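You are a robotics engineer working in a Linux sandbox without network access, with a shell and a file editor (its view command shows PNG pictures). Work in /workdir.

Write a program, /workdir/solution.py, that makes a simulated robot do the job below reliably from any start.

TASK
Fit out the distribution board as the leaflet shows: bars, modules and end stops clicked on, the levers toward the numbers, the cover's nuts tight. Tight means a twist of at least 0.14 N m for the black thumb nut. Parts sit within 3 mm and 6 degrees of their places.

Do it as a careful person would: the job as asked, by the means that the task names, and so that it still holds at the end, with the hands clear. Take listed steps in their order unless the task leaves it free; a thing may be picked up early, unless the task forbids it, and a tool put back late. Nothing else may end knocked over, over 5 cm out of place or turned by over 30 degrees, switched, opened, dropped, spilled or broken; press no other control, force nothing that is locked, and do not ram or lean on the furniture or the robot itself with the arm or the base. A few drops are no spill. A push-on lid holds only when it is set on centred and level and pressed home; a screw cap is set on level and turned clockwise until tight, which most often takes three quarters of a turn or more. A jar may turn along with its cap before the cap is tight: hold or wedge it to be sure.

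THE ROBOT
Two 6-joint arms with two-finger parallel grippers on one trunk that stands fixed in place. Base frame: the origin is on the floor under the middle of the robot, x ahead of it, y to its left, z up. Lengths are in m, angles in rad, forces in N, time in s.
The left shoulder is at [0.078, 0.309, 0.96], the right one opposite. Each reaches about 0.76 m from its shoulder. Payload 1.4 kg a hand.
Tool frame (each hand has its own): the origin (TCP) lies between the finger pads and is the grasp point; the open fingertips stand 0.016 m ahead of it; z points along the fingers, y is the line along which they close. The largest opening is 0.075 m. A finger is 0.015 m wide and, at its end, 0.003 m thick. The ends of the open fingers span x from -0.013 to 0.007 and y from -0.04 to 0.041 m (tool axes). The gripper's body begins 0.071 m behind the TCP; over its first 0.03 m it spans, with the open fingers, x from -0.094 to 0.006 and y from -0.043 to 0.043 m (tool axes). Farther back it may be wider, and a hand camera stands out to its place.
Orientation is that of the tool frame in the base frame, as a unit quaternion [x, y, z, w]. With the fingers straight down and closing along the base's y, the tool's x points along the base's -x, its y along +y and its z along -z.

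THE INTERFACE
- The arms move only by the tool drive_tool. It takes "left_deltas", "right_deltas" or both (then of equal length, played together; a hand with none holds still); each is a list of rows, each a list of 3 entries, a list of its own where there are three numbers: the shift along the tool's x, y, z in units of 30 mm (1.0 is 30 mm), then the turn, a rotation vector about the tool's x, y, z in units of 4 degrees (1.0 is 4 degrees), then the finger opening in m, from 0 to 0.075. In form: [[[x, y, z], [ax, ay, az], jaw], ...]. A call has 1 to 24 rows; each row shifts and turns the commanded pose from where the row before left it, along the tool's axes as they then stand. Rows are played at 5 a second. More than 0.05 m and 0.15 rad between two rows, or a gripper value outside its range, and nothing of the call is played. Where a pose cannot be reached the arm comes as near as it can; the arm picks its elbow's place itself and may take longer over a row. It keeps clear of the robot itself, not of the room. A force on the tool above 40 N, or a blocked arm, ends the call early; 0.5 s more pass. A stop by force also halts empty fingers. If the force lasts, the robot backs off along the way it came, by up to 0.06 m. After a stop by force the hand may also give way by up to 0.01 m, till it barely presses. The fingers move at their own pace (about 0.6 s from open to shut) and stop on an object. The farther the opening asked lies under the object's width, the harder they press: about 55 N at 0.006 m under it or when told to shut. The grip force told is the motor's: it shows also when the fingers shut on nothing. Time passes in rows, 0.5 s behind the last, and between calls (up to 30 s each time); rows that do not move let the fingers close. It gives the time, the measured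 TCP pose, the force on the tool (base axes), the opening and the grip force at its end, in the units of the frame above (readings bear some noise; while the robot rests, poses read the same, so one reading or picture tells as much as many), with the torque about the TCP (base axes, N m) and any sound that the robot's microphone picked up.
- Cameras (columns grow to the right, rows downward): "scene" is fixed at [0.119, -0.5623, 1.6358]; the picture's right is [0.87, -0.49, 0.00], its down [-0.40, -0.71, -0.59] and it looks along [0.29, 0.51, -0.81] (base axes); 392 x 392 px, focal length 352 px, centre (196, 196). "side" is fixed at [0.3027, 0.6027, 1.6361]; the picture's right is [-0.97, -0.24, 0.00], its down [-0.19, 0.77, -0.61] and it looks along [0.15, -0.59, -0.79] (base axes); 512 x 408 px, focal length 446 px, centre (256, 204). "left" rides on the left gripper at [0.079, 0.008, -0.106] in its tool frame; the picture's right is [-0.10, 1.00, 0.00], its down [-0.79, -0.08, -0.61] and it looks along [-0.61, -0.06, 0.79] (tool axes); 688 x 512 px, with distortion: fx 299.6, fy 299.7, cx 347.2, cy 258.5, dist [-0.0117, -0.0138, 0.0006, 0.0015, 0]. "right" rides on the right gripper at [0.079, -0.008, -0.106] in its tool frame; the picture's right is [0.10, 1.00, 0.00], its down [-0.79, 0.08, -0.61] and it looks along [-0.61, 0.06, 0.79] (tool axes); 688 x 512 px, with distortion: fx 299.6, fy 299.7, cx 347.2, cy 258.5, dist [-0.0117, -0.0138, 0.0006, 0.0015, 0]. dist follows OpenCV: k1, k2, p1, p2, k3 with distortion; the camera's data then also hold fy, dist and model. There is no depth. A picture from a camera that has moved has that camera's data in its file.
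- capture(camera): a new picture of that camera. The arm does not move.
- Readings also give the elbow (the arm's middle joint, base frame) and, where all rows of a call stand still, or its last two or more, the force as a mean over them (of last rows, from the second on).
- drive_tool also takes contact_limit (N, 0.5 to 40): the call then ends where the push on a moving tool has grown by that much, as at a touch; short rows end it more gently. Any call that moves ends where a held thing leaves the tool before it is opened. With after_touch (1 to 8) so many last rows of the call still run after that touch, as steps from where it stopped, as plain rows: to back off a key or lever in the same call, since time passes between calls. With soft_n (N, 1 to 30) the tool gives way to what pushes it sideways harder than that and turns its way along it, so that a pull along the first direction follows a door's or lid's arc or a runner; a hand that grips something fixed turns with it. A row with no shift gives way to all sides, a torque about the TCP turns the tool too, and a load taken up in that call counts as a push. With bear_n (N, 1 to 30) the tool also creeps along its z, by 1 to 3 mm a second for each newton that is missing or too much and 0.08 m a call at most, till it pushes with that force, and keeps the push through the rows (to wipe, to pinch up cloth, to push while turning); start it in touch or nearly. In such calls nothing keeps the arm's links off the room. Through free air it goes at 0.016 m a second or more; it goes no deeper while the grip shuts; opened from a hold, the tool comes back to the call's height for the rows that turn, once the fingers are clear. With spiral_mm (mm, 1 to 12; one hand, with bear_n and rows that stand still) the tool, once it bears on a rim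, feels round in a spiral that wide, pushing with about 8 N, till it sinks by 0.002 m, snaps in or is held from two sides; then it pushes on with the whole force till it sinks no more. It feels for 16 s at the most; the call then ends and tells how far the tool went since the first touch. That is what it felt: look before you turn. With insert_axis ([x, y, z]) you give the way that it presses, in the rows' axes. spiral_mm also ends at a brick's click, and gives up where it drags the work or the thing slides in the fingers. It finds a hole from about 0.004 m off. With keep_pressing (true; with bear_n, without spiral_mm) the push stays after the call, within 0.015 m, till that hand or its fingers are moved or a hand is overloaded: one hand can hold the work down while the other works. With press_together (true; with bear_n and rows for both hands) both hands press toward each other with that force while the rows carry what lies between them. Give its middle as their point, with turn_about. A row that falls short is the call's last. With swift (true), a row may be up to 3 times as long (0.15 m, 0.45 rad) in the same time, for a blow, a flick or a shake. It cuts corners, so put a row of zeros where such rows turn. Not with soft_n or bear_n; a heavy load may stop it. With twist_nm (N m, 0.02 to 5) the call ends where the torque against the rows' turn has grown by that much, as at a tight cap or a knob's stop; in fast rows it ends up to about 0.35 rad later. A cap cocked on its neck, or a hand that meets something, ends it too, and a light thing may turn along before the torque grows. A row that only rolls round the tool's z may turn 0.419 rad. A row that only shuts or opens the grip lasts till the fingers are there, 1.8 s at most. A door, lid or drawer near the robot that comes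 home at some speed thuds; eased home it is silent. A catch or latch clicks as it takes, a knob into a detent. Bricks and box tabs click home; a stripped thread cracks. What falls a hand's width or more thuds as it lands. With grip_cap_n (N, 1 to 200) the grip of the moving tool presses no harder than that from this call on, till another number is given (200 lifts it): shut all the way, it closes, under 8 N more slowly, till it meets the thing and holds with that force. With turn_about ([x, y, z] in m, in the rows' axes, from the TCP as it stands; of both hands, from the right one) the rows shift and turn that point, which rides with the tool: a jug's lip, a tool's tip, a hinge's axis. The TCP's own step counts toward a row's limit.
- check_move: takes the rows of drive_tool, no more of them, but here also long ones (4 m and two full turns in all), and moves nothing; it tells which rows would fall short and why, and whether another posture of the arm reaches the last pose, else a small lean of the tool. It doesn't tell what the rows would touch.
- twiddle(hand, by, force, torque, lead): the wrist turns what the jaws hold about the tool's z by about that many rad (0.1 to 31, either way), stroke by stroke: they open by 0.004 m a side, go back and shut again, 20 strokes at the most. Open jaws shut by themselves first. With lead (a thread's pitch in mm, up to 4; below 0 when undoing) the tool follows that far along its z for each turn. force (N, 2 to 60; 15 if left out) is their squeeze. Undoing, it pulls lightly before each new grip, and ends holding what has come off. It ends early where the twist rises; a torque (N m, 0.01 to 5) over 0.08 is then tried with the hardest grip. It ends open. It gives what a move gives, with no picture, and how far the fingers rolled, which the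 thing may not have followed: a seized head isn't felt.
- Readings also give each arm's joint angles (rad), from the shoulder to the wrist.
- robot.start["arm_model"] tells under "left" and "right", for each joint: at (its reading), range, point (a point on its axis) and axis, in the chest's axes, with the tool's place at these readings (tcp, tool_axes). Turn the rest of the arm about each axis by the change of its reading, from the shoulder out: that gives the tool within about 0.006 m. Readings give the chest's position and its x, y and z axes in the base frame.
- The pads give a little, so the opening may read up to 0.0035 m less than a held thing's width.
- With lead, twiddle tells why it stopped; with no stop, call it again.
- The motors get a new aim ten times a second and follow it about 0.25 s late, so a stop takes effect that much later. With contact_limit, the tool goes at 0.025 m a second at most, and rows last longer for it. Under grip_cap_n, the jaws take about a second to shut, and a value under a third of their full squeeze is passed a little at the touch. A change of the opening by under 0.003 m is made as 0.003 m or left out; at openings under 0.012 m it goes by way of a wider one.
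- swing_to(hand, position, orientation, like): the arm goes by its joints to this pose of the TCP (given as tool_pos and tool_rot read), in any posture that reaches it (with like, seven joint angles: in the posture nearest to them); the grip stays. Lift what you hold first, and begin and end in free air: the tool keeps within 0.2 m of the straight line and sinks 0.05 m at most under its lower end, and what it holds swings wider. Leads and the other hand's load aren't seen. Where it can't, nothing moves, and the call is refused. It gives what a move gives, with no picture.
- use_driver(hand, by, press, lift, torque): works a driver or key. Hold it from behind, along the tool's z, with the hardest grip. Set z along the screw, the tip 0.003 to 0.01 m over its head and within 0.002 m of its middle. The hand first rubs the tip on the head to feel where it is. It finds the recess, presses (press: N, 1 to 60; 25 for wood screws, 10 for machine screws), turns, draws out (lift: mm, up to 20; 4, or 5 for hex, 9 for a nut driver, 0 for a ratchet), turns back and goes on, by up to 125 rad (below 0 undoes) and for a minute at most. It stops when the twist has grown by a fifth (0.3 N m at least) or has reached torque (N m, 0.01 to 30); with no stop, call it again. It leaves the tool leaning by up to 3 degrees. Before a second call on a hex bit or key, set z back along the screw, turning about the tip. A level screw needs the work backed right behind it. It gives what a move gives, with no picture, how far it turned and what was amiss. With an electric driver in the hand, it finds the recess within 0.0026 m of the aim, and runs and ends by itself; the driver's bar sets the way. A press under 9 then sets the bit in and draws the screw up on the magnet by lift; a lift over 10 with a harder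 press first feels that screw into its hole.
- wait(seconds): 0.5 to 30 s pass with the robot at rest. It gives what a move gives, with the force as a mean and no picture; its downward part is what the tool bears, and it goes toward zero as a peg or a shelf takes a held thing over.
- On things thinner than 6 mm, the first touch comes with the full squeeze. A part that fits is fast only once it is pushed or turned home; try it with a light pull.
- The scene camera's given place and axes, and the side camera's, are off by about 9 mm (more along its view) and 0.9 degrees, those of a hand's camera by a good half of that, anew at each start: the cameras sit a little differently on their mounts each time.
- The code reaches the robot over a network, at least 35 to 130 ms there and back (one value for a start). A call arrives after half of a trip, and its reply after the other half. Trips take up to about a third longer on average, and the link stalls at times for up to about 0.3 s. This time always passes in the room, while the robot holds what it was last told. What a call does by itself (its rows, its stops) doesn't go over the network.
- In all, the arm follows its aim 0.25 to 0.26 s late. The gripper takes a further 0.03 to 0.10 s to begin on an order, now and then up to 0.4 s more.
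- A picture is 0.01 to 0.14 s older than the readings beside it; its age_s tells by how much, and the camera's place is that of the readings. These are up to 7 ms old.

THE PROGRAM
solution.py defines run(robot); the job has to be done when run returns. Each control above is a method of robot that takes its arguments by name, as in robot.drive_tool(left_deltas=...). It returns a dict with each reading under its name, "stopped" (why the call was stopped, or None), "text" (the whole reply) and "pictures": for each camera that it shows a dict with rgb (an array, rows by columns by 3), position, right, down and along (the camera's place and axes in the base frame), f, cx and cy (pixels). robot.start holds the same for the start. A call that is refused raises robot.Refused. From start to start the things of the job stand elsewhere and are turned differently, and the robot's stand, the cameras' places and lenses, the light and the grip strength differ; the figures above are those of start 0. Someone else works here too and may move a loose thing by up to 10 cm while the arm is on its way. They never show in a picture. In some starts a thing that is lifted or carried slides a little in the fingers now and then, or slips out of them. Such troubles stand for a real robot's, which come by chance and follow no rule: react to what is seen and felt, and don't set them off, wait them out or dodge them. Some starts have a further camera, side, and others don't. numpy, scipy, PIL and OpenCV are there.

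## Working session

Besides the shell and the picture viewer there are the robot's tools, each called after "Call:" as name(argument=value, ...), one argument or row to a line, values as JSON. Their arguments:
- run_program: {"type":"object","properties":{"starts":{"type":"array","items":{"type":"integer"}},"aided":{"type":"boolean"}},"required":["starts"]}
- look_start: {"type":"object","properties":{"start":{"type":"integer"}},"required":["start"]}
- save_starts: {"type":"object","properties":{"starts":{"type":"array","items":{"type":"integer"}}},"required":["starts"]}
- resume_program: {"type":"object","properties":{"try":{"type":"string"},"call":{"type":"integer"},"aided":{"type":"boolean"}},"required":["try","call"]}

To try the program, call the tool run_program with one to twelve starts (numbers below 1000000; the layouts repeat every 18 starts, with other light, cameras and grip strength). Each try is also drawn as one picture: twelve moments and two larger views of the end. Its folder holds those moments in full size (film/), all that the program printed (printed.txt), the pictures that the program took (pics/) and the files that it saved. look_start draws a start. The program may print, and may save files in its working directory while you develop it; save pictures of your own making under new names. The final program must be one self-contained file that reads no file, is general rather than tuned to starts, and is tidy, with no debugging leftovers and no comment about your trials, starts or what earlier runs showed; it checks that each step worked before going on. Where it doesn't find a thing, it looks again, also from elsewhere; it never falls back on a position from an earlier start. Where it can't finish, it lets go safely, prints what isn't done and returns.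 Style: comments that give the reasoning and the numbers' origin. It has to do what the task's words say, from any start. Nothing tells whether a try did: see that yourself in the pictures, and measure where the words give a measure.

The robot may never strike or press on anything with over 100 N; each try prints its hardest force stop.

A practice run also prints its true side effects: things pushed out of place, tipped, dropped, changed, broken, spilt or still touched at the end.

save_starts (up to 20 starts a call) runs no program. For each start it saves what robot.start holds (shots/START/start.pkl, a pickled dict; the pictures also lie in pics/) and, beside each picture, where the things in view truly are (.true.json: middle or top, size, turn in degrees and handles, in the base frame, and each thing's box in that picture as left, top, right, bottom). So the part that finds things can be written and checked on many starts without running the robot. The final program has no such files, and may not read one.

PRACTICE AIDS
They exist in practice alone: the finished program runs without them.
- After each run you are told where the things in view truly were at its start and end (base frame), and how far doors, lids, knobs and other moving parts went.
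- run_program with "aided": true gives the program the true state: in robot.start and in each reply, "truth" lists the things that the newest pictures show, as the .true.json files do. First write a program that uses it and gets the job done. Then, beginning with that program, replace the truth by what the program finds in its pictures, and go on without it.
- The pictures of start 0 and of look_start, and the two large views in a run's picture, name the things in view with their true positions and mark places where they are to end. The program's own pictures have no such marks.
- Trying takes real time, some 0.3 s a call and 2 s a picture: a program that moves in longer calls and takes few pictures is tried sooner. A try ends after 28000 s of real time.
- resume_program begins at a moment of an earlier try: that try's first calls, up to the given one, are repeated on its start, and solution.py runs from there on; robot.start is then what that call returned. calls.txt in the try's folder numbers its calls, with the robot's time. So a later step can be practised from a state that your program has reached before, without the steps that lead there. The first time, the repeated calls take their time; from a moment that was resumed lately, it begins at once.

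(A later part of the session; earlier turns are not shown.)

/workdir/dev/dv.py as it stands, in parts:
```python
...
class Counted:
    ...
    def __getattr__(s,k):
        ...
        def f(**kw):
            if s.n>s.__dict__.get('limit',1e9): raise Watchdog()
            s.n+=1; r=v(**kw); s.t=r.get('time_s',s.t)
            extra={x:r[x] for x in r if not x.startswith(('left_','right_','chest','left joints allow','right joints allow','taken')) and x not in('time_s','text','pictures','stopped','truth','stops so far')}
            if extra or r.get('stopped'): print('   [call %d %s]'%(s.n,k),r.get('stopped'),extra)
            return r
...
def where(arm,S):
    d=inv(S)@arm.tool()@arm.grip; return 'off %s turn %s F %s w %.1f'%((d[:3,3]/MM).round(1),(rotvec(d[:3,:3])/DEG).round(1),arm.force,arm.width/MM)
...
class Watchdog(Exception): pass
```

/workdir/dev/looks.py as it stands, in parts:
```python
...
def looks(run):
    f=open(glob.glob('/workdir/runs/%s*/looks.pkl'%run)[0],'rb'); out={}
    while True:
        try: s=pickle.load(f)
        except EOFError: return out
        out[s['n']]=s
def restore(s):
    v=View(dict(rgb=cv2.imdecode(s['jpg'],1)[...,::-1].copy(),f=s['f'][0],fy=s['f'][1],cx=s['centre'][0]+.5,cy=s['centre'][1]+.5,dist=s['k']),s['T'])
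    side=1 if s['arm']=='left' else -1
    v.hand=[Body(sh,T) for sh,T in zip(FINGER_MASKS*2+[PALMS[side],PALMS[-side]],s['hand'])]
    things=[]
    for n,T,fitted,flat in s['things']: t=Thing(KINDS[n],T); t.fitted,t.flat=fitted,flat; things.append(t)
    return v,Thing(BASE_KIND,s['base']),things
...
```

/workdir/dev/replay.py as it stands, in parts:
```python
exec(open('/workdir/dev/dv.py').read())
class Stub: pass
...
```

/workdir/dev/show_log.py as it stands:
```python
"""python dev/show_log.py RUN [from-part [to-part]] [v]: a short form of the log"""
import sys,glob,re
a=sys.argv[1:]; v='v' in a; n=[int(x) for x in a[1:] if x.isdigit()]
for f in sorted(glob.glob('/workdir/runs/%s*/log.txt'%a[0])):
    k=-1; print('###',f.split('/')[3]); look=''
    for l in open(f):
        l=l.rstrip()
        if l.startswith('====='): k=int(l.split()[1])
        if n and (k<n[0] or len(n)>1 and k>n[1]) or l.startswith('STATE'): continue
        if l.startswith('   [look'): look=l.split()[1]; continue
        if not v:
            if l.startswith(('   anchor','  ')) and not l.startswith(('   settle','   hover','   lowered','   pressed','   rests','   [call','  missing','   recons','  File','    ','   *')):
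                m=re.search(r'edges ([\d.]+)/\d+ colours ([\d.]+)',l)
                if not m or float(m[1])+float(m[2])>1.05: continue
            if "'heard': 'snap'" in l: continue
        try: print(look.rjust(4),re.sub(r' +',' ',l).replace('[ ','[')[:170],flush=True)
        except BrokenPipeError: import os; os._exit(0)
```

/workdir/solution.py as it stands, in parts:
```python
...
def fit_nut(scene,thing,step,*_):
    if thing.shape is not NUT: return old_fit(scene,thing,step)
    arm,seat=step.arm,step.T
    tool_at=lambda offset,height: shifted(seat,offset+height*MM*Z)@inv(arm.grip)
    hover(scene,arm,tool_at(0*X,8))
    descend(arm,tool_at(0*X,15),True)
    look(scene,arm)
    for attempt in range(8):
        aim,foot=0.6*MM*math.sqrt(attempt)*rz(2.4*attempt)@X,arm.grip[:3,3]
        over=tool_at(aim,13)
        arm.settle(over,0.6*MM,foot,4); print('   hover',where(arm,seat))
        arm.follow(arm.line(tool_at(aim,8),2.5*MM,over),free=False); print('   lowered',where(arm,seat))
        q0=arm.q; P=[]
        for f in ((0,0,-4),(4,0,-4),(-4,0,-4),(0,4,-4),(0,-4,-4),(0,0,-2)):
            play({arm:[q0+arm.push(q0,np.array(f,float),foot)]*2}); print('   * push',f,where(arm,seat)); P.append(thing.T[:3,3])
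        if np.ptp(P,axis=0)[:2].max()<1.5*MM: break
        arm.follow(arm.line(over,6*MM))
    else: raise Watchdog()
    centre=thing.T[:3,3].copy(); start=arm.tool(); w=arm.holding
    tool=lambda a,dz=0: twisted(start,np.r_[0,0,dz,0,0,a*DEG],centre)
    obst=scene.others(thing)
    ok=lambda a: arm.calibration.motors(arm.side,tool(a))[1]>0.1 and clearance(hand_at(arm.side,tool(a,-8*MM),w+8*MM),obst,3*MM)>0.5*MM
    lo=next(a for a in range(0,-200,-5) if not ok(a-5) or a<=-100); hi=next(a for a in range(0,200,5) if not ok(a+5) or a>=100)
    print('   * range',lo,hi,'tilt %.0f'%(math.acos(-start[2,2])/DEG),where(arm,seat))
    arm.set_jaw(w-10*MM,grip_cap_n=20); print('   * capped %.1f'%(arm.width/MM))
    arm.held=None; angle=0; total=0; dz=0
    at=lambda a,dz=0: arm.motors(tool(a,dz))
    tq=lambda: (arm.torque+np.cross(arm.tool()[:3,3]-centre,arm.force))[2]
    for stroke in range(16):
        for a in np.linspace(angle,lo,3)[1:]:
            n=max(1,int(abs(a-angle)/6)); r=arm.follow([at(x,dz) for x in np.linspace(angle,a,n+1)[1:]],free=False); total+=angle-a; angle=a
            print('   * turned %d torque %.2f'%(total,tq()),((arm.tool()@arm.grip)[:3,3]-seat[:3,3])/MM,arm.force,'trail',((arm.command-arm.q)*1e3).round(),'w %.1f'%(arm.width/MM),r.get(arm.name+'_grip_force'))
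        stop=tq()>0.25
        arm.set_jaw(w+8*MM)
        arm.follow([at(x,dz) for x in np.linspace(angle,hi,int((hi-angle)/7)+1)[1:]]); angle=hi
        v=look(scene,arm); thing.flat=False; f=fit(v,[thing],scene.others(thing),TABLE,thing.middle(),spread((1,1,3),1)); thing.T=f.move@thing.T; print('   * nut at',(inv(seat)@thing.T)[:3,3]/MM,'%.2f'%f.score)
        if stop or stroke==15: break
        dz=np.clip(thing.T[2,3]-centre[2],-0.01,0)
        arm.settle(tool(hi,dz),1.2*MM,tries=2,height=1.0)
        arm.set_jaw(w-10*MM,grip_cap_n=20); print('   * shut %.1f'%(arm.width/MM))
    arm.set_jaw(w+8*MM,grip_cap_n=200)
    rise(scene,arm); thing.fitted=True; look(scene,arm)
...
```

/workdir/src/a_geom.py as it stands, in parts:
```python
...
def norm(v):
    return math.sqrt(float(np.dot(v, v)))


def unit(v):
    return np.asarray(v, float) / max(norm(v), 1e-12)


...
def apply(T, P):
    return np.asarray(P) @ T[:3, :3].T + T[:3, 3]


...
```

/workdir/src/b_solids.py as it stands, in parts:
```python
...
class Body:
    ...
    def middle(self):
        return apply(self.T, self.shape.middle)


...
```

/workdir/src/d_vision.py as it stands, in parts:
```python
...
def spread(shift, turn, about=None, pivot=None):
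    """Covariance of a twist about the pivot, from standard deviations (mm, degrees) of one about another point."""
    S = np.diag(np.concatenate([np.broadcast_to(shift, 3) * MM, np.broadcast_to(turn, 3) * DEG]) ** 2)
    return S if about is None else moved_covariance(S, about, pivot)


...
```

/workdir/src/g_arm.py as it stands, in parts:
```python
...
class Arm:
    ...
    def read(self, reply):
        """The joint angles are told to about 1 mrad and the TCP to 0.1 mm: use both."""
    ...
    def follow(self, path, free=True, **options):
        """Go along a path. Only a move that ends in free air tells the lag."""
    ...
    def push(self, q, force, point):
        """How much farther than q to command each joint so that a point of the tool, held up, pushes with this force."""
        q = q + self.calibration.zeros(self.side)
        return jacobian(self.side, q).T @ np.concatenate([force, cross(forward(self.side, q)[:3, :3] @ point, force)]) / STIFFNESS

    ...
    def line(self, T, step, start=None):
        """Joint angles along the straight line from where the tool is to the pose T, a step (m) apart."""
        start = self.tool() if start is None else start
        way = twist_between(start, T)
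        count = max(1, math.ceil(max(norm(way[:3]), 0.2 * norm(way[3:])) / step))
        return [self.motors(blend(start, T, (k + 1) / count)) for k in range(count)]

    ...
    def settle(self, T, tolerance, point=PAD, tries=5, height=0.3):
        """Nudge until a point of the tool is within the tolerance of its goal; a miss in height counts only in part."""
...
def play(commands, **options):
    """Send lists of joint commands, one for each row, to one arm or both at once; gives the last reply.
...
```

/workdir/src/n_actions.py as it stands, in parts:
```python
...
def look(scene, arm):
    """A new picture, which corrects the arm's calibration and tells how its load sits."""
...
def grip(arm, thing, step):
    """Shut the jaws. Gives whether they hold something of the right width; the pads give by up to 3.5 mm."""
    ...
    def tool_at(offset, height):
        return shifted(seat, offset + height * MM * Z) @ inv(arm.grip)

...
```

View /workdir/tmp/a.png

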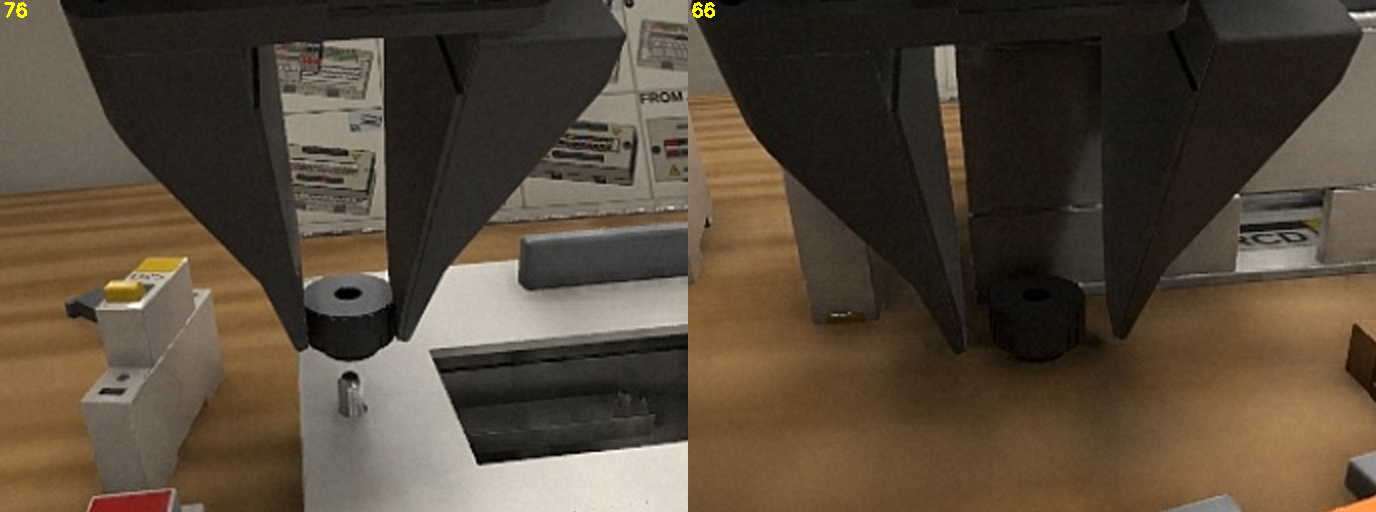

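```bash
cd /workdir; cat > tmp/n2.py <<'EOF'
exec(open('/workdir/dev/looks.py').read().split("if __name__")[0])
for run in ('033_start0','033_start5','033_start7'):
    L=looks(run); print(run)
    items=[]
    for n in sorted(L)[-5:]:
        v,base,things=restore(L[n])
        nuts=[t for t in things if t.shape is NUT]; t=max(nuts,key=lambda t:t.T[1,3])
        ray=unit(t.middle()-v.T[:3,3]); pr=spread(1.5,1.0); pr[:3,:3]+=np.outer(ray,ray)*(8*MM)**2
        f=fit(v,[t],[base]+[o for o in things if o is not t],TABLE,t.middle(),pr)
        print(n,'score %.2f along %.1f sd %.1f'%(f.score,f.twist[:3]@ray/MM,math.sqrt(ray@f.covariance[:3,:3]@ray)/MM),f.twist[:3]/MM)
        # the board, freely
        parts=[base]+[o for o in things if o.fitted]; piv=apply(base.T,np.array([0,133,70])*MM)
        for name,ps in (('all',parts),('cover',parts[1:])):
          f=fit(v,ps,[o for o in [base]+things if o not in ps],TABLE,piv,spread(4,1),True)
          print('    board',name,'score %.2f/%d along %.1f sd %.1f'%(f.score,f.count,f.twist[:3]@ray/MM,math.sqrt(ray@f.covariance[:3,:3]@ray)/MM),f.twist[:3]/MM,f.twist[3:]/DEG)
EOF
python tmp/n2.py; python dev/looks.py 033_start5 76 64
```

```text
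033_start0
64 score 0.82 along -1.2 sd 1.0 [-2.445  0.233 -0.542]
    board all score 0.60/222 along -0.2 sd 0.5 [-1.175  0.023 -0.786] [-0.045 -1.172  0.051]
    board cover score 0.64/408 along 0.8 sd 0.5 [-0.063 -0.018 -1.118] [-0.061 -1.309  0.063]
66 score 0.46 along -4.7 sd 1.2 [-4.164  0.731  2.158]
    board all score 0.66/78 along -1.3 sd 1.0 [-1.354  0.973  0.059] [-0.083 -0.162  0.618]
    board cover score 0.81/45 along -1.0 sd 1.8 [-0.75   0.162  0.735] [ 0.031 -0.477  0.667]
69 score 0.69 along -4.2 sd 0.9 [-3.662  0.889  1.918]
    board all score 0.61/83 along -0.4 sd 0.6 [-0.216  0.046  0.378] [ 0.105 -0.005  0.085]
    board cover score 0.80/85 along 0.0 sd 0.6 [ 0.262 -0.426  0.531] [ 0.165 -0.093  0.048]
71 score 0.78 along -3.6 sd 0.9 [-3.202  0.809  1.568]
    board all score 0.64/437 along -0.2 sd 0.2 [-0.217  0.065  0.097] [-0.035  0.233  0.027]
    board cover score 0.77/409 along 0.1 sd 0.2 [ 0.045  0.003 -0.136] [-0.077  0.069 -0.02 ]
76 score 0.76 along -3.4 sd 0.9 [-3.007  0.756  1.426]
    board all score 0.63/427 along -0.1 sd 0.2 [-0.005  0.279  0.104] [0.035 0.028 0.148]
    board cover score 0.75/394 along 0.0 sd 0.2 [0.077 0.212 0.078] [-0.012  0.007  0.068]
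033_start5
62 score 0.86 along 0.2 sd 1.0 [-0.847  0.355 -0.756]
    board all score 0.79/155 along 0.2 sd 0.3 [-0.102 -0.117 -0.127] [-0.203  0.202 -0.168]
    board cover score 0.75/234 along 0.3 sd 0.6 [ 0.04  -0.095 -0.295] [-0.264  0.208 -0.018]
64 score 0.76 along 0.5 sd 0.9 [-0.111 -0.095 -0.662]
    board all score 0.71/94 along 0.1 sd 0.3 [-0.277 -0.435  0.224] [-0.036  0.404 -0.707]
    board cover score 0.68/145 along -0.6 sd 0.9 [-1.377  0.457  0.07 ] [-0.237  0.425 -0.181]
69 score 0.76 along 1.7 sd 1.3 [ 0.401 -1.187 -1.164]
    board all score 0.77/132 along -0.4 sd 0.3 [-0.091  0.011  0.518] [-0.185  0.139 -0.284]
    board cover score 0.73/209 along -1.1 sd 0.8 [-1.067  0.619  0.705] [-0.225  0.275 -0.16 ]
71 score 0.76 along 0.7 sd 0.9 [ 0.114 -0.449 -0.46 ]
    board all score 0.73/129 along 0.4 sd 0.3 [ 0.502 -0.203 -0.291] [-0.434  0.353 -0.305]
    board cover score 0.79/236 along 0.5 sd 0.3 [ 0.189 -0.292 -0.427] [-0.341  0.031 -0.019]
76 score 0.75 along 1.2 sd 0.9 [ 0.18  -0.832 -0.816]
    board all score 0.75/117 along 0.1 sd 0.3 [ 0.295 -0.155  0.012] [ 0.001  0.063 -0.136]
    board cover score 0.77/221 along 0.4 sd 0.3 [ 0.094 -0.336 -0.267] [-0.146 -0.179  0.068]
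033_start7
62 score 0.83 along -2.5 sd 1.2 [-1.122  0.779  2.474]
    board all score 0.69/41 along -2.4 sd 2.0 [-2.317  0.242  2.701] [-0.265  0.106 -0.309]
    board cover score 0.82/97 along -2.4 sd 1.3 [-1.905  0.314  2.672] [-0.468  0.196 -0.803]
64 score 0.72 along -1.3 sd 1.0 [-0.252  0.936  0.943]
    board all score 0.82/28 along 0.1 sd 1.6 [-2.479 -1.     0.965] [-0.015 -0.001 -0.227]
    board cover score 0.84/54 along 0.7 sd 1.4 [-1.264 -1.906  0.846] [-0.087  0.157 -0.59 ]
67 score 0.74 along 3.2 sd 1.2 [-0.028 -2.193 -2.339]
    board all score 0.91/44 along -0.8 sd 1.7 [-2.459  0.209  0.991] [-0.167  0.07  -0.124]
    board cover score 0.90/90 along 0.6 sd 1.3 [-0.496 -1.321  0.478] [-0.413  0.338 -0.761]
69 score 0.67 along 1.0 sd 1.0 [-0.03  -0.698 -0.732]
    board all score 0.74/139 along 0.5 sd 0.3 [ 0.418 -0.271 -0.382] [-0.027  0.281 -0.111]
    board cover score 0.77/211 along 0.5 sd 0.3 [-0.144 -0.25  -0.389] [-0.273 -0.265  0.193]
73 score 0.67 along 1.1 sd 1.0 [-0.047 -0.735 -0.776]
    board all score 0.72/117 along 0.2 sd 0.2 [ 0.619 -0.251 -0.124] [-0.136  0.175 -0.184]
    board cover score 0.77/182 along 0.3 sd 0.2 [ 0.013 -0.32  -0.178] [-0.421 -0.402  0.178]
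```

View /workdir/tmp/a.png

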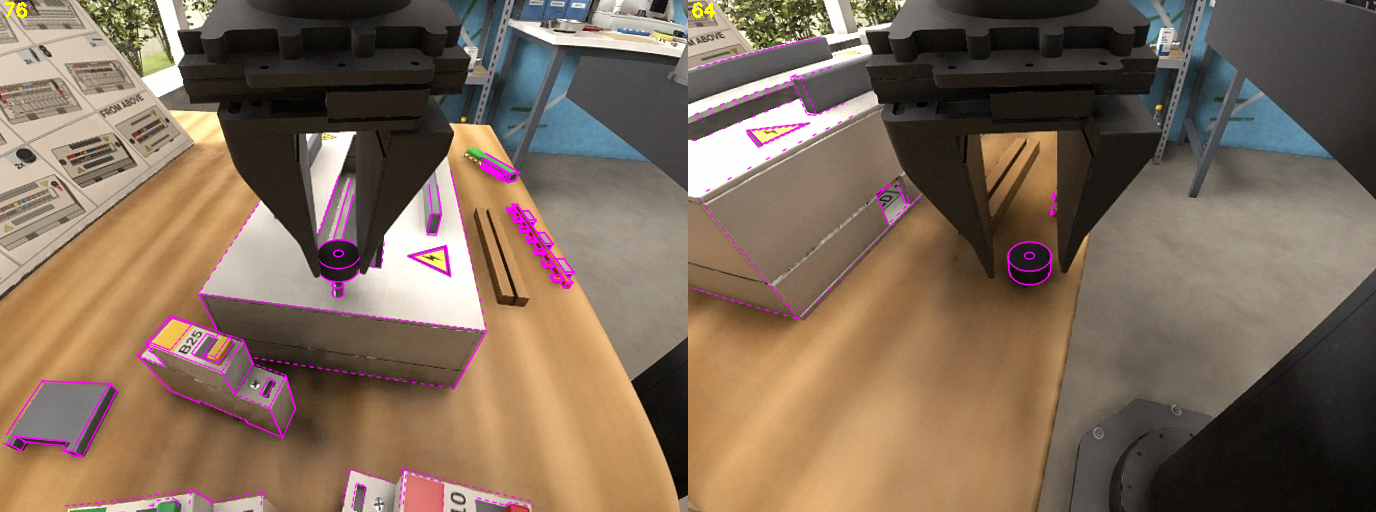

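```bash
cd /workdir; python - <<'EOF'
s=open('dev/dv.py').read()
s=s.replace("s.n+=1; r=v(**kw); s.t=r.get('time_s',s.t)","s.n+=1; r=v(**kw); s.t=r.get('time_s',s.t); s.truth=r.get('truth',s.__dict__.get('truth'))")
s+='''
def truth_of(scene,thing,word,T=None):
    """true centre of the nearest thing with that word in its name, minus the believed one; board axes via the cover"""
    tr=scene.arms[0].robot.__dict__.get('truth') or []
    c=[np.array(t['centre']) for t in tr if word in t['name']]
    return min(c,key=lambda x:norm(x-thing.middle())) if c else None
'''
open('dev/dv.py','w').write(s)
s=open('tmp/nut_x.txt').read()
a=s.index("    look(scene,arm)\n    for attempt"); b=s.index("    centre=thing.T")
s=s[:a]+'''    v=look(scene,arm); ray=unit((thing.middle()-v.T[:3,3])*(1,1,0)); print('   * ray',ray,'cover',[t for t in arm.robot.truth if 'cover' in t['name']])
    tr=lambda: truth_of(scene,thing,'nut')
    print('   * look',where(arm,seat),tr())
    for attempt,d in enumerate((0,-1.5,-3,-4.5,1.5,-6,-2,-1)):
        aim,foot=d*MM*ray,arm.grip[:3,3]
        over=tool_at(aim,14)
        arm.settle(over,0.6*MM,foot,4); print('   hover',where(arm,seat),tr())
        arm.follow(arm.line(tool_at(aim,9),2.5*MM,over),free=False); print('   lowered',where(arm,seat),tr())
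        q0=arm.q
        play({arm:[q0+arm.push(q0,np.array((0,0,-5.)),foot)]*2}); print('   * push',where(arm,seat),tr())
        off=(thing.T[:3,3]-seat[:3,3])/MM
        if off[2]<8.7: break
        arm.follow(arm.line(over,6*MM))
    else: raise Watchdog()
'''+s[b:]
s=s.replace("'%.2f'%f.score)","'%.2f'%f.score,tr(),[t['yaw'] for t in arm.robot.truth if 'nut' in t['name']])")
open('tmp/nut_x.txt','w').write(s)
EOF
cat dev/head.txt tmp/nut_x.txt > solution.py
```

```text
(no output)
```

Call:
run_program(
  starts=[0,5,7],
  aided=true,
)

```text
start 0: the program ran to its end; ended at 544 s after 271 calls; force stops 0; side effects: none; picture: runs/034_start0/film.png
truly, at the start (base frame, m): black cable entry middle [0.532, 0.367, 0.751], turned 145.0 degrees; black cable entry middle [0.541, -0.219, 0.751], turned 108.0 degrees; copper busbar middle [0.313, 0.073, 0.743], turned 101.0 degrees; board cover middle [0.676, -0.035, 0.771], turned -90.0 degrees; wide red main switch middle [0.365, 0.316, 0.758], turned -139.0 degrees; wide black leakage breaker middle [0.715, -0.26, 0.758], turned -85.0 degrees; yellow band breaker middle [0.575, 0.161, 0.778], turned -102.0 degrees; blue band breaker middle [0.343, 0.208, 0.778], turned -68.0 degrees; blue band breaker middle [0.594, -0.281, 0.778], turned -103.0 degrees; red band breaker middle [0.461, -0.242, 0.778], turned -87.0 degrees; green band breaker middle [0.472, 0.216, 0.778], turned -72.0 degrees; red band breaker middle [0.443, 0.141, 0.778], turned -90.0 degrees; green band breaker middle [0.424, -0.332, 0.778], turned -103.0 degrees; plain blank module middle [0.581, -0.366, 0.749], turned 35.0 degrees; grey end stop middle [0.691, 0.212, 0.745], turned -42.0 degrees; black thumb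 nut middle [0.381, 0.091, 0.747], turned 96.0 degrees
truly, at the end (base frame, m): black cable entry middle [0.532, 0.367, 0.751], turned 145.0 degrees; black cable entry middle [0.541, -0.219, 0.751], turned 108.0 degrees; copper busbar middle [0.313, 0.073, 0.743], turned 101.0 degrees; board cover middle [0.486, -0.041, 0.797], turned -90.0 degrees; wide red main switch middle [0.365, 0.316, 0.758], turned -139.0 degrees; wide black leakage breaker middle [0.715, -0.26, 0.758], turned -85.0 degrees; yellow band breaker middle [0.575, 0.161, 0.778], turned -102.0 degrees; blue band breaker middle [0.343, 0.208, 0.778], turned -68.0 degrees; blue band breaker middle [0.594, -0.281, 0.778], turned -103.0 degrees; red band breaker middle [0.461, -0.242, 0.778], turned -87.0 degrees; green band breaker middle [0.472, 0.216, 0.778], turned -72.0 degrees; red band breaker middle [0.443, 0.141, 0.778], turned -90.0 degrees; green band breaker middle [0.424, -0.332, 0.778], turned -103.0 degrees; plain blank module middle [0.581, -0.366, 0.749], turned 35.0 degrees; grey end stop middle [0.691, 0.212, 0.745], turned -42.0 degrees; black thumb nut middle [0.485, 0.093, 0.817], turned 73.0 degrees
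EXC

start 5: the program ran to its end; ended at 336 s after 185 calls; force stops 0; side effects: none; picture: runs/034_start5/film.png
truly, at the start (base frame, m): black cable entry middle [0.488, 0.306, 0.751], turned -152.0 degrees; black cable entry middle [0.667, -0.323, 0.751], turned 83.0 degrees; copper busbar middle [0.303, -0.063, 0.743], turned 97.0 degrees; board cover middle [0.682, -0.049, 0.771], turned -88.0 degrees; wide red main switch middle [0.735, 0.225, 0.758], turned -168.0 degrees; wide black leakage breaker middle [0.499, -0.363, 0.758], turned 15.0 degrees; yellow band breaker middle [0.55, 0.136, 0.778], turned -100.0 degrees; blue band breaker middle [0.433, 0.234, 0.778], turned -85.0 degrees; blue band breaker middle [0.616, -0.281, 0.778], turned -88.0 degrees; red band breaker middle [0.432, -0.224, 0.778], turned -109.0 degrees; green band breaker middle [0.539, 0.207, 0.778], turned -72.0 degrees; red band breaker middle [0.425, 0.183, 0.778], turned -95.0 degrees; green band breaker middle [0.455, -0.288, 0.778], turned -89.0 degrees; plain blank module middle [0.54, -0.236, 0.775], turned -93.0 degrees; grey end stop middle [0.65, 0.167, 0.745], turned -81.0 degrees; black thumb nut middle [0.307, 0.049, 0.747], turned 23.0 degrees
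truly, at the end (base frame, m): black cable entry middle [0.488, 0.306, 0.751], turned -152.0 degrees; black cable entry middle [0.667, -0.323, 0.751], turned 83.0 degrees; copper busbar middle [0.303, -0.063, 0.743], turned 97.0 degrees; board cover middle [0.486, -0.04, 0.797], turned -90.0 degrees; wide red main switch middle [0.735, 0.225, 0.758], turned -168.0 degrees; wide black leakage breaker middle [0.499, -0.363, 0.758], turned 15.0 degrees; yellow band breaker middle [0.55, 0.136, 0.778], turned -100.0 degrees; blue band breaker middle [0.433, 0.234, 0.778], turned -85.0 degrees; blue band breaker middle [0.616, -0.281, 0.778], turned -88.0 degrees; red band breaker middle [0.432, -0.224, 0.778], turned -109.0 degrees; green band breaker middle [0.539, 0.207, 0.778], turned -72.0 degrees; red band breaker middle [0.425, 0.183, 0.778], turned -95.0 degrees; green band breaker middle [0.455, -0.288, 0.778], turned -89.0 degrees; plain blank module middle [0.54, -0.236, 0.775], turned -93.0 degrees; grey end stop middle [0.65, 0.167, 0.745], turned -81.0 degrees; black thumb nut middle [0.485, 0.093, 0.817], turned 1.0 degrees

start 7: the program ran to its end; ended at 382 s after 212 calls; force stops 0; side effects: none; picture: runs/034_start7/film.png
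truly, at the start (base frame, m): black cable entry middle [0.53, 0.2, 0.751], turned 167.0 degrees; black cable entry middle [0.359, -0.371, 0.751], turned 172.0 degrees; copper busbar middle [0.35, -0.04, 0.755], turned -90.0 degrees; board cover middle [0.678, -0.04, 0.771], turned -90.0 degrees; wide red main switch middle [0.698, 0.206, 0.758], turned 36.0 degrees; wide black leakage breaker middle [0.499, -0.393, 0.758], turned -100.0 degrees; yellow band breaker middle [0.534, 0.149, 0.778], turned -107.0 degrees; blue band breaker middle [0.428, 0.248, 0.778], turned -58.0 degrees; blue band breaker middle [0.558, -0.313, 0.778], turned -81.0 degrees; red band breaker middle [0.409, -0.245, 0.778], turned -89.0 degrees; green band breaker middle [0.57, 0.244, 0.778], turned -97.0 degrees; red band breaker middle [0.416, 0.175, 0.778], turned -95.0 degrees; green band breaker middle [0.353, -0.298, 0.778], turned -103.0 degrees; plain blank module middle [0.547, -0.264, 0.749], turned 0.0 degrees; grey end stop middle [0.514, 0.326, 0.745], turned -78.0 degrees; black thumb nut middle [0.349, 0.23, 0.747], turned 37.0 degrees
truly, at the end (base frame, m): black cable entry middle [0.53, 0.2, 0.751], turned 167.0 degrees; black cable entry middle [0.359, -0.371, 0.751], turned 172.0 degrees; copper busbar middle [0.35, -0.04, 0.755], turned -90.0 degrees; board cover middle [0.486, -0.04, 0.797], turned -90.0 degrees; wide red main switch middle [0.698, 0.206, 0.758], turned 36.0 degrees; wide black leakage breaker middle [0.499, -0.393, 0.758], turned -100.0 degrees; yellow band breaker middle [0.534, 0.149, 0.778], turned -107.0 degrees; blue band breaker middle [0.428, 0.248, 0.778], turned -58.0 degrees; blue band breaker middle [0.558, -0.313, 0.778],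 turned -81.0 degrees; red band breaker middle [0.409, -0.245, 0.778], turned -89.0 degrees; green band breaker middle [0.57, 0.244, 0.778], turned -97.0 degrees; red band breaker middle [0.416, 0.175, 0.778], turned -95.0 degrees; green band breaker middle [0.353, -0.298, 0.778], turned -103.0 degrees; plain blank module middle [0.547, -0.264, 0.749], turned 0.0 degrees; grey end stop middle [0.514, 0.326, 0.745], turned -78.0 degrees; black thumb nut middle [0.485, 0.093, 0.817], turned 16.0 degrees
```

```bash
cd /workdir; for s in 0 5 7; do python dev/show_log.py 034_start$s 18 | grep -v settle | sed 's/turn \[[^]]*\]//' | head -48 | cut -c1-150; done
```

```text
### 034_start0
     ===== 18 thumb nut
     PLAN thumb nut piL30/22 fiL30/22 1.1 t=88 call 50 cpu 40
  59 PLAN thumb nut fiL31/22 1.0 t=105 call 59 cpu 42
  64  * ray [0.996 -0.092 -0. ] cover [{'name': 'board cover', 'centre': [0.486, -0.04, 0.797], 'size': [0.292, 0.16, 0.061], 'yaw': -90.0, 'tilt': 0,
  64  * look off [0.4 -0.7 16.3]  F [3.1 -1.8 1.5] w 20.4 [0.491 0.092 0.831]
  64  hover off [-0. 0. 13.3]  F [5.4 -3.3 -0.2] w 20.4 [0.49 0.093 0.828]
  64  lowered off [2.2 -2.8 11.6]  F [-0.8 1.3 5. ] w 20.4 [0.493 0.092 0.827]
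  64  * push off [1.6 -2.9 11.3]  F [1.7 -0.5 5.7] w 20.4 [0.493 0.092 0.827]
  64  hover off [-1.7 0.5 12.7]  F [1.3 0.7 -2.6] w 20.4 [0.489 0.094 0.827]
  64  lowered off [0.1 -0.6 11.9]  F [1.1 -0.5 3.3] w 20.4 [0.491 0.093 0.827]
  64  * push off [-0.3 -0.2 11.3]  F [-0.7 -0.6 3.9] w 20.4 [0.491 0.093 0.827]
  64  hover off [-3.4 0.9 13.1]  F [3.3 -2.3 -1. ] w 20.4 [0.487 0.095 0.828]
  64  lowered off [-0.6 -0.7 11.6]  F [0.8 -0.1 5. ] w 20.4 [0.49 0.093 0.827]
  64  * push off [-1.6 -1.2 11.2]  F [2.8 -0.6 7. ] w 20.4 [0.49 0.093 0.827]
  64  hover off [-4.2 0.2 14. ]  F [-6. 2.2 -0.7] w 20.4 [0.486 0.095 0.829]
  64  lowered off [-4.8 0.2 11.4]  F [-2.9 0.9 1.5] w 20.4 [0.486 0.094 0.827]
  64  * push off [-5.9 0.2 7.7]  F [3.7 -2.7 3. ] w 20.4 [0.485 0.093 0.823]
  64  * range -100 70 tilt 31 off [-5.9 0.2 7.7]  F [3.7 -2.7 3. ] w 20.4
  64  * capped 20.6
  64  * turned 50 torque 0.16 [-4.721 1.205 7.749] [-8.6 3.7 -1.1] trail [-3. 13. -10. 14. -18. -14.] w 20.6 23.0
  64  * turned 100 torque 0.23 [-0.709 3.224 8.746] [-9.5 0.5 -0.9] trail [2. 17. -12. 27. -20. -8.] w 20.6 22.9
  94  * nut at [-2.049 -1.855 7.13 ] 0.75 [0.485 0.093 0.823] [-6.0]
  94  * shut 21.1
  94  * turned 185 torque 0.10 [-4.285 1.449 7.655] [5.5 -3. -0.4] trail [-2. -15. 8. -3. -14. -8.] w 20.9 16.0
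  94  * turned 270 torque 0.14 [-1.103 2.505 8.156] [-8.8 2.1 1.3] trail [-0. 22. -17. 36. -21. -11.] w 20.9 16.4
 101  * nut at [-2.026 -1.615 6.566] 0.72 [0.485 0.093 0.822] [-173.0]
 101  * shut 21.1
 101  * turned 355 torque 0.15 [-4.3 0.87 6.544] [7.6 -4. -0.9] trail [-2. -16. 8. -1. -16. -14.] w 21.1 16.6
 101  * turned 440 torque 0.19 [-1.959 1.511 6.559] [-12.2 2. -0.2] trail [-3. 14. -6. 26. -21. -4.] w 21.1 16.6
 108  * nut at [-1.964 -1.315 6.509] 0.72 [0.485 0.093 0.822] [17.0]
 108  * shut 20.9
 108  * turned 525 torque 0.16 [-4.912 1.358 5.734] [-1. -0.1 -0.2] trail [-4. -13. 5. 3. -13. -12.] w 20.9 16.2
 108  * turned 610 torque 0.12 [-1.178 2.8 6.343] [-7.2 1.2 0.3] trail [-1. 19. -12. 35. -17. -13.] w 20.9 16.6
 116  * nut at [-1.793 -0.751 5.742] 0.73 [0.485 0.093 0.821] [-149.0]
 116  * shut 21.4
 116  * turned 695 torque 0.17 [-5.561 1.25 3.208] [5.3 -3.3 -0.5] trail [-3. -18. 7. -11. -8. -8.] w 21.1 16.6
 116  * turned 780 torque 0.23 [-1.243 2.416 3.361] [-13.2 1. -0.8] trail [-3. 16. -18. 33. -20. -9.] w 21.1 16.1
 124  * nut at [-1.734 -0.901 4.84 ] 0.69 [0.485 0.093 0.821] [41.0]
 124  * shut 21.1
 124  * turned 865 torque 0.13 [-4.021 0.956 4.271] [4.9 -3. 0. ] trail [-5. -17. 2. 0. -16. -15.] w 20.9 16.3
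 124  * turned 950 torque 0.17 [-1.039 2.118 4.504] [-8.1 0.8 -0.5] trail [-1. 14. -16. 29. -13. -5.] w 21.1 17.0
 130  * nut at [-1.76 -1.197 4.096] 0.69 [0.485 0.093 0.82 ] [-127.0]
 130  * shut 20.9
 130  * turned 1035 torque 0.17 [-2.719 0.188 3.985] [4.5 -2. 0.2] trail [-4. -14. 9. 6. -14. -15.] w 20.9 16.7
 130  * turned 1120 torque 0.09 [-1.363 0.275 4.368] [-0.3 -0.4 -0.6] trail [-2. 18. -10. 34. -8. -11.] w 20.9 16.7
 138  * nut at [-1.623 -0.578 4.203] 0.72 [0.485 0.093 0.82 ] [64.0]
 138  * shut 21.1
### 034_start5
     ===== 18 thumb nut
     PLAN thumb nut piL10/22 fiL10/22 0.4 t=85 call 50 cpu 38
  59 PLAN thumb nut fiL10/22 0.3 t=100 call 59 cpu 39
  65  * ray [0.204 -0.979 -0. ] cover [{'name': 'board cover', 'centre': [0.486, -0.04, 0.797], 'size': [0.292, 0.16, 0.061], 'yaw': -90.0, 'tilt': 0,
  65  * look off [0.5 -0. 15.7]  F [0.5 -0.9 2.7] w 20.4 [0.486 0.091 0.83 ]
  65  hover off [0.3 0.4 13.3]  F [-5.4 2.7 -2.4] w 20.4 [0.486 0.091 0.827]
  65  lowered off [-0.6 -0.8 12.2]  F [-4.9 3.1 2.6] w 20.4 [0.486 0.09 0.827]
  65  * push off [-0.8 -1.3 12.1]  F [1.5 -0.7 4.7] w 20.4 [0.486 0.09 0.827]
  65  hover off [-1. 0.8 12.9]  F [9. -4.4 0.6] w 20.4 [0.484 0.091 0.827]
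  65  lowered off [-1.1 1.4 11.2]  F [-1.6 1. 2.5] w 20.4 [0.485 0.092 0.826]
  65  * push off [-1.6 1.3 10.6]  F [-4.2 1.6 3.8] w 20.4 [0.485 0.092 0.826]
  65  hover off [-0.8 2.8 13.4]  F [1.6 -1.4 0.3] w 20.4 [0.485 0.093 0.827]
  65  lowered off [-0.8 2.5 8.5]  F [2.1 -1.6 2.5] w 20.4 [0.485 0.093 0.823]
  65  * push off [-1.4 2.2 7.9]  F [-3.6 2.2 2.4] w 20.4 [0.485 0.093 0.823]
  65  * range -65 100 tilt 10 off [-1.4 2.2 7.9]  F [-3.6 2.2 2.4] w 20.4
  65  * capped 20.7
  65  * turned 32 torque 0.11 [-0.131 0.887 8.527] [-4. 2.4 -0.4] trail [2. 12. -2. 7. -6. -11.] w 20.7 23.4
  65  * turned 65 torque 0.02 [1.036 0.372 8.617] [1.9 -0.7 0.3] trail [-1. 13. 1. 8. 5. -6.] w 20.7 22.5
  88  * nut at [-1.929 -0.17 6.9 ] 0.75 [0.485 0.093 0.823] [-44.0]
  88  * shut 21.1
  88  * turned 147 torque 0.10 [-0.884 -1.432 6.982] [-6.8 3.1 0.9] trail [-0. 0. 12. 0. 2. -8.] w 21.1 15.7
  88  * turned 230 torque 0.09 [-0.007 0.386 6.846] [-3.2 1.6 0.8] trail [-1. 15. -3. 9. 15. -7.] w 21.1 16.0
  95  * nut at [-2.14 -0.397 6.067] 0.71 [0.485 0.093 0.822] [153.0]
  95  * shut 20.7
  95  * turned 312 torque 0.14 [0.111 -1.04 7.281] [-8.5 4.1 0.8] trail [2. 5. 8. 2. 5. -10.] w 20.9 17.1
  95  * turned 395 torque 0.08 [-0.473 -0.503 7.479] [-1.8 0.6 1.9] trail [-2. 19. -3. 6. 20. -16.] w 20.7 17.2
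 102  * nut at [-2.323 -0.185 6.085] 0.70 [0.485 0.093 0.822] [-11.0]
 102  * shut 21.1
 102  * turned 477 torque 0.09 [0.011 -2.528 7.111] [7.4 -2.6 2.1] trail [-0. 3. -1. 13. 3. -17.] w 21.1 16.6
 102  * turned 560 torque 0.09 [-1.908 -0.663 6.365] [-11.3 4.9 -0.1] trail [-3. 15. -11. 9. 17. -8.] w 21.1 16.1
 110  * nut at [-2.18 -0.172 5.515] 0.75 [0.485 0.093 0.821] [-175.0]
 110  * shut 20.7
 110  * turned 642 torque 0.11 [-0.019 -2.189 6.682] [-1.8 -0.6 0.1] trail [1. 3. -1. 12. 6. -14.] w 20.7 17.4
 110  * turned 725 torque 0.07 [-1.257 -0.211 6.394] [-9. 4.7 -0.1] trail [-2. 11. -3. 2. 16. -4.] w 20.7 16.4
 116  * nut at [-2.149 -0.228 5.657] 0.75 [0.485 0.093 0.821] [21.0]
 116  * shut 21.3
 116  * turned 807 torque 0.04 [-1.56 -0.084 4.71 ] [3.4 -1.4 0.6] trail [-0. -1. -4. 13. -0. -14.] w 21.3 16.3
 116  * turned 890 torque 0.04 [1.148 1.43 4.17 ] [1.3 -1.6 1.6] trail [-0. 6. -4. 16. 10. -5.] w 21.1 16.8
 124  * nut at [-2.197 -0.181 4.395] 0.72 [0.485 0.093 0.821] [-143.0]
 124  * shut 21.1
 124  * turned 972 torque 0.12 [-0.649 -0.73 4.245] [5.3 -3. -1.1] trail [-1. 0. -3. 17. 2. -12.] w 21.1 16.4
 124  * turned 1055 torque 0.12 [-0.41 0.697 3.324] [-6.4 3.1 -0.1] trail [-2. 7. -5. 13. 15. -2.] w 21.1 16.3
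 131  * nut at [-1.928 -0.081 4.116] 0.68 [0.485 0.093 0.82 ] [53.0]
 131  * shut 20.9
 131  * turned 1137 torque 0.11 [-0.382 -0.919 4.04 ] [-1.5 0.8 0. ] trail [-1. -1. -0. 17. 3. -9.] w 20.9 16.6
 131  * turned 1220 torque 0.14 [-1.105 -0.091 3.695] [-12.7 5.9 -0.4] trail [-5. 11. -8. 16. 14. -7.] w 20.9 17.7
 139  * nut at [-2.118 0.059 4.172] 0.75 [0.485 0.093 0.82 ] [-112.0]
### 034_start7
     ===== 18 thumb nut
     PLAN thumb nut piL10/22 fiL10/22 0.6 t=98 call 61 cpu 42
  72 PLAN thumb nut fiL9/22 0.4 t=116 call 72 cpu 44
  79  * ray [-0.053 -0.999 -0. ] cover [{'name': 'board cover', 'centre': [0.486, -0.04, 0.797], 'size': [0.292, 0.16, 0.061], 'yaw': -90.0, 'tilt': 0
  79  * look off [-1.2 0.3 16.5]  F [0.7 0.8 3.2] w 20.7 [0.485 0.092 0.833]
  79  hover off [-2.6 2. 11.7]  F [0.5 0.1 -0.8] w 20.7 [0.483 0.093 0.827]
  79  lowered off [-0.8 0.9 10.7]  F [-1.1 -0.2 2.5] w 20.7 [0.485 0.092 0.827]
  79  * push off [-1.2 1.2 6.8]  F [0.5 0.3 4.6] w 20.7 [0.485 0.093 0.823]
  79  * range -50 100 tilt 8 off [-1.2 1.2 6.8]  F [0.5 0.3 4.6] w 20.7
  79  * capped 21.0
  79  * turned 25 torque 0.08 [-0.899 0.804 7.762] [3.1 -1.6 0.5] trail [1. -8. 3. 16. 1. -13.] w 21.0 22.4
  79  * turned 50 torque 0.12 [-0.008 1.527 7.596] [4.2 -2.4 0.5] trail [-0. -11. 8. 13. 9. -8.] w 21.0 22.2
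  91  * nut at [-2.126 0.239 7.273] 0.84 [0.485 0.093 0.823] [-11.0]
  91  * shut 21.0
  91  * turned 125 torque 0.12 [-2.457 0.944 2.897] [13.1 -6.8 0.4] trail [2. -17. -1. 19. -3. -6.] w 21.0 15.9
  91  * turned 200 torque 0.05 [1.352 2.601 2.205] [1.3 -1.1 -1.1] trail [2. -24. 6. 24. 5. -7.] w 21.0 15.8
  99  * nut at [-2.22 0.173 6.933] 0.84 [0.485 0.093 0.822] [-161.0]
  99  * shut 21.0
  99  * turned 275 torque 0.14 [-0.765 -2.289 10.509] [4.4 -1.7 0.2] trail [1. -12. 10. 8. 6. -15.] w 21.0 16.3
  99  * turned 350 torque 0.09 [-0.489 -0.261 10.193] [6. -4.2 0.7] trail [-1. -10. 3. 13. 16. -15.] w 21.0 15.9
 107  * nut at [-2.14 -0.926 6.365] 0.85 [0.485 0.093 0.822] [50.0]
 107  * shut 21.3
 107  * turned 425 torque 0.09 [-1.893 0.163 6.497] [10.4 -4.3 0. ] trail [3. -14. 2. 13. 3. -10.] w 21.3 16.5
 107  * turned 500 torque 0.09 [1.373 1.498 6.412] [13.2 -6.8 -1.5] trail [2. -19. 6. 18. 10. -4.] w 21.3 16.9
 115  * nut at [-1.869 0.232 5.824] 0.86 [0.485 0.093 0.822] [-98.0]
 115  * shut 21.3
 115  * turned 575 torque 0.14 [-1.797 0.438 4.817] [-3.5 0.4 -0.1] trail [5. -20. 11. 7. 5. -10.] w 21.3 16.0
 115  * turned 650 torque 0.11 [0.155 1.77 4.951] [-0.4 -0.4 -0.6] trail [2. -21. 10. 12. 11. -5.] w 21.3 15.9
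 122  * nut at [-2.191 0.249 5.568] 0.83 [0.485 0.093 0.821] [112.0]
 122  * shut 21.0
 122  * turned 725 torque 0.12 [-0.176 -0.382 8.634] [9.8 -4.7 0.6] trail [4. -13. 17. 6. 7. -14.] w 21.0 15.7
 122  * turned 800 torque 0.04 [-1.222 -0.04 8.139] [0. -1.1 0.8] trail [-3. -16. 17. 2. 13. -6.] w 21.0 15.8
 130  * nut at [-2.15 0.198 5.439] 0.85 [0.485 0.093 0.821] [-38.0]
 130  * shut 21.0
 130  * turned 875 torque 0.11 [-1.34 -0.543 7.034] [9.9 -5.4 0.6] trail [2. -16. 18. 7. 8. -11.] w 21.0 16.1
 130  * turned 950 torque 0.09 [-0.647 0.988 6.208] [-1.5 -0.2 -2.9] trail [-2. -19. 17. 8. 12. -9.] w 21.0 15.5
 138  * nut at [-2.056 0.292 4.361] 0.83 [0.485 0.093 0.82 ] [173.0]
 138  * shut 21.0
 138  * turned 1025 torque 0.03 [-0.993 0.044 5.663] [8.4 -4.6 -3.1] trail [5. -16. 13. 13. 8. -9.] w 20.7 15.6
 138  * turned 1100 torque 0.08 [-1.522 -0.097 5.422] [-2.1 0.4 -1.4] trail [-4. -19. 14. 10. 13. -3.] w 21.0 16.1
 146  * nut at [-2.08 0.012 4.505] 0.83 [0.485 0.093 0.82 ] [22.0]
 146  * shut 21.0
 146  * turned 1175 torque 0.11 [-1.315 -1.313 6.428] [6.4 -4.3 -0.6] trail [1. -16. 15. 4. 8. -11.] w 21.0 15.6
 146  * turned 1250 torque 0.13 [-0.394 1.162 5.853] [-4.1 -0.2 -2.6] trail [-1. -17. 11. 6. 12. -5.] w 21.0 16.0
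 154  * nut at [-2.278 0.188 4.17 ] 0.84 [0.485 0.093 0.82 ] [-127.0]
 154  * shut 21.0
 154  * turned 1325 torque 0.14 [-0.52 -2.628 9.647] [13.4 -6.8 0.2] trail [-0. -17. 12. 5. 8. -11.] w 21.0 16.3
```

```bash
cd /workdir; for s in 0 5 7; do echo; python dev/show_log.py 034_start$s 18 | grep -v "settle\|shut" | tail -22 | cut -c1-130 | head -16; done
```

```text
 250  ~~~~~~~^^^^^^^^^^^^^^^^^^^^^^^^^^^
 250  File "/workdir/src/o_job.py", line 75, in advance
 250  ACTIONS[steps[0].verb](scene, thing, *steps)
 250  ~~~~~~~~~~~~~~~~~~~~~~^^^^^^^^^^^^^^^^^^^^^^
 250  File "/workdir/src/n_actions.py", line 96, in pick
 250  if not find_again(scene, hover(scene, arm, thing.T @ grasp), thing):
 250  ~~~~~^^^^^^^^^^^^^^^^^^^^^^^^^^^^^
 250  File "/workdir/src/n_actions.py", line 34, in hover
 250  travel(scene, arm, above(arm, T, obstacles_for(scene, arm)))
 250  ~~~~~~^^^^^^^^^^^^^^^^^^^^^^^^^^^^^^^^^^^^^^^^^^^^^^^^^^^^^^
 250  File "/workdir/src/n_actions.py", line 28, in travel
 250  arm.follow(route(arm, T, obstacles_for(scene, arm)))
 250  ~~~~~~~~~~^^^^^^^^^^^^^^^^^^^^^^^^^^^^^^^^^^^^^^^^^^
 250  File "/workdir/src/g_arm.py", line 146, in follow
 250  reply = play({self: self.lead(path)}, **options)
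 250  File "/workdir/src/g_arm.py", line 224, in play

 131  * turned 1137 torque 0.11 [-0.382 -0.919 4.04 ] [-1.5 0.8 0. ] trail [-1. -1. -0. 17. 3. -9.] w 20.9 16.6
 131  * turned 1220 torque 0.14 [-1.105 -0.091 3.695] [-12.7 5.9 -0.4] trail [-5. 11. -8. 16. 14. -7.] w 20.9 17.7
 139  * nut at [-2.118 0.059 4.172] 0.75 [0.485 0.093 0.82 ] [-112.0]
 139  * turned 1302 torque 0.11 [-0.684 -0.724 3.953] [-0.6 -0.4 -0.3] trail [-1. 2. -8. 21. 5. -10.] w 21.1 15.6
 139  * turned 1385 torque 0.12 [-0.4 0.644 3.59 ] [-3. 0.9 -0.6] trail [-2. 19. -25. 32. 16. -8.] w 21.1 17.1
 147  * nut at [-1.96 0.059 3.148] 0.75 [0.485 0.093 0.819] [85.0]
 147  * turned 1467 torque 0.09 [-1.034 -0.211 0.596] [0.6 -0.4 -0.4] trail [-1. -2. -9. 24. 3. -6.] w 21.1 16.7
 147  * turned 1550 torque 0.11 [0.084 1.073 0.068] [-4.3 0.3 -0.1] trail [-2. 10. -19. 31. 14. -4.] w 21.1 16.9
 155  * nut at [-1.96 -0.016 2.668] 0.68 [0.485 0.093 0.819] [-79.0]
 155  * turned 1632 torque 0.16 [-0.126 -0.72 2.103] [3.9 -4.7 -1. ] trail [-1. 1. -9. 24. 2. -15.] w 21.1 16.7
 155  * turned 1715 torque 0.11 [-0.232 0.165 1.686] [-3.8 0.9 -0.5] trail [-3. 11. -13. 22. 18. -9.] w 21.1 16.5
 163  * nut at [-1.954 0.009 2.171] 0.75 [0.485 0.093 0.818] [117.0]
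 163  * turned 1797 torque 0.09 [-0.689 -2.007 3.972] [-3.4 1.2 -2.2] trail [-2. 7. -11. 26. 8. -12.] w 20.7 17.0
 163  * turned 1880 torque 0.10 [-1.269 -0.08 3.377] [-12.7 6. -0.1] trail [-5. 16. -15. 22. 16. -6.] w 20.7 16.7
 169  * nut at [-2.069 -0.076 2.246] 0.77 [0.485 0.093 0.818] [-48.0]
 169  * turned 1962 torque 0.15 [-0.646 0.113 3.353] [5.3 -2.9 -0.6] trail [0. 4. -8. 21. 4. -11.] w 20.9 16.9

 154  * turned 1325 torque 0.14 [-0.52 -2.628 9.647] [13.4 -6.8 0.2] trail [-0. -17. 12. 5. 8. -11.] w 21.0 16.3
 154  * turned 1400 torque 0.05 [-0.147 0.137 9.185] [4.1 -3. 0.2] trail [-2. -18. 10. 3. 13. -4.] w 21.0 15.6
 162  * nut at [-2.104 0.195 3.346] 0.85 [0.485 0.093 0.819] [84.0]
 162  * turned 1475 torque 0.05 [-0.86 -1.404 6.331] [5.7 -2.7 0.2] trail [2. -18. 18. 2. 7. -9.] w 21.0 15.8
 162  * turned 1550 torque 0.08 [0.126 0.305 6.417] [12.3 -6.8 -0.2] trail [-2. -22. 22. -2. 9. -9.] w 21.0 16.1
 170  * nut at [-2.232 0.085 3.195] 0.85 [0.485 0.093 0.819] [-66.0]
 170  * turned 1625 torque 0.12 [0.005 -1.755 7.449] [8.2 -3.6 0.2] trail [3. -10. 10. 10. 11. -6.] w 21.0 16.3
 170  * turned 1700 torque 0.08 [-0.611 -0.092 7.179] [7.1 -4.8 0.4] trail [-2. -14. 13. 2. 16. -5.] w 21.0 15.9
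 178  * nut at [-2.153 0.036 2.598] 0.83 [0.485 0.093 0.818] [144.0]
 178  * turned 1775 torque 0.11 [-0.689 -2.136 5.447] [9.2 -5.6 -0.2] trail [1. -15. 15. 7. 8. -13.] w 21.0 16.1
 178  * turned 1850 torque 0.09 [-0.384 -0.22 5.301] [9.9 -4.8 -0.5] trail [-1. -21. 23. -3. 17. -8.] w 21.0 15.7
 186  * nut at [-2.196 0.169 2.43 ] 0.84 [0.485 0.093 0.818] [-6.0]
 186  * turned 1925 torque 0.14 [-1.944 0.138 3.086] [2.3 -1.1 -0.2] trail [3. -20. 16. 1. 5. -10.] w 20.7 16.0
 186  * turned 2000 torque 0.09 [0.482 0.83 3.524] [7.6 -4.2 -0.9] trail [-3. -27. 27. -1. 7. -11.] w 21.0 15.8
 193  * nut at [-2.506 0.124 2.038] 0.85 [0.485 0.093 0.817] [-155.0]
 193  * turned 2075 torque 0.06 [-0.39 -2.856 6.832] [12.6 -5.6 -0.2] trail [0. -12. 21. 4. 9. -11.] w 20.7 15.9
```

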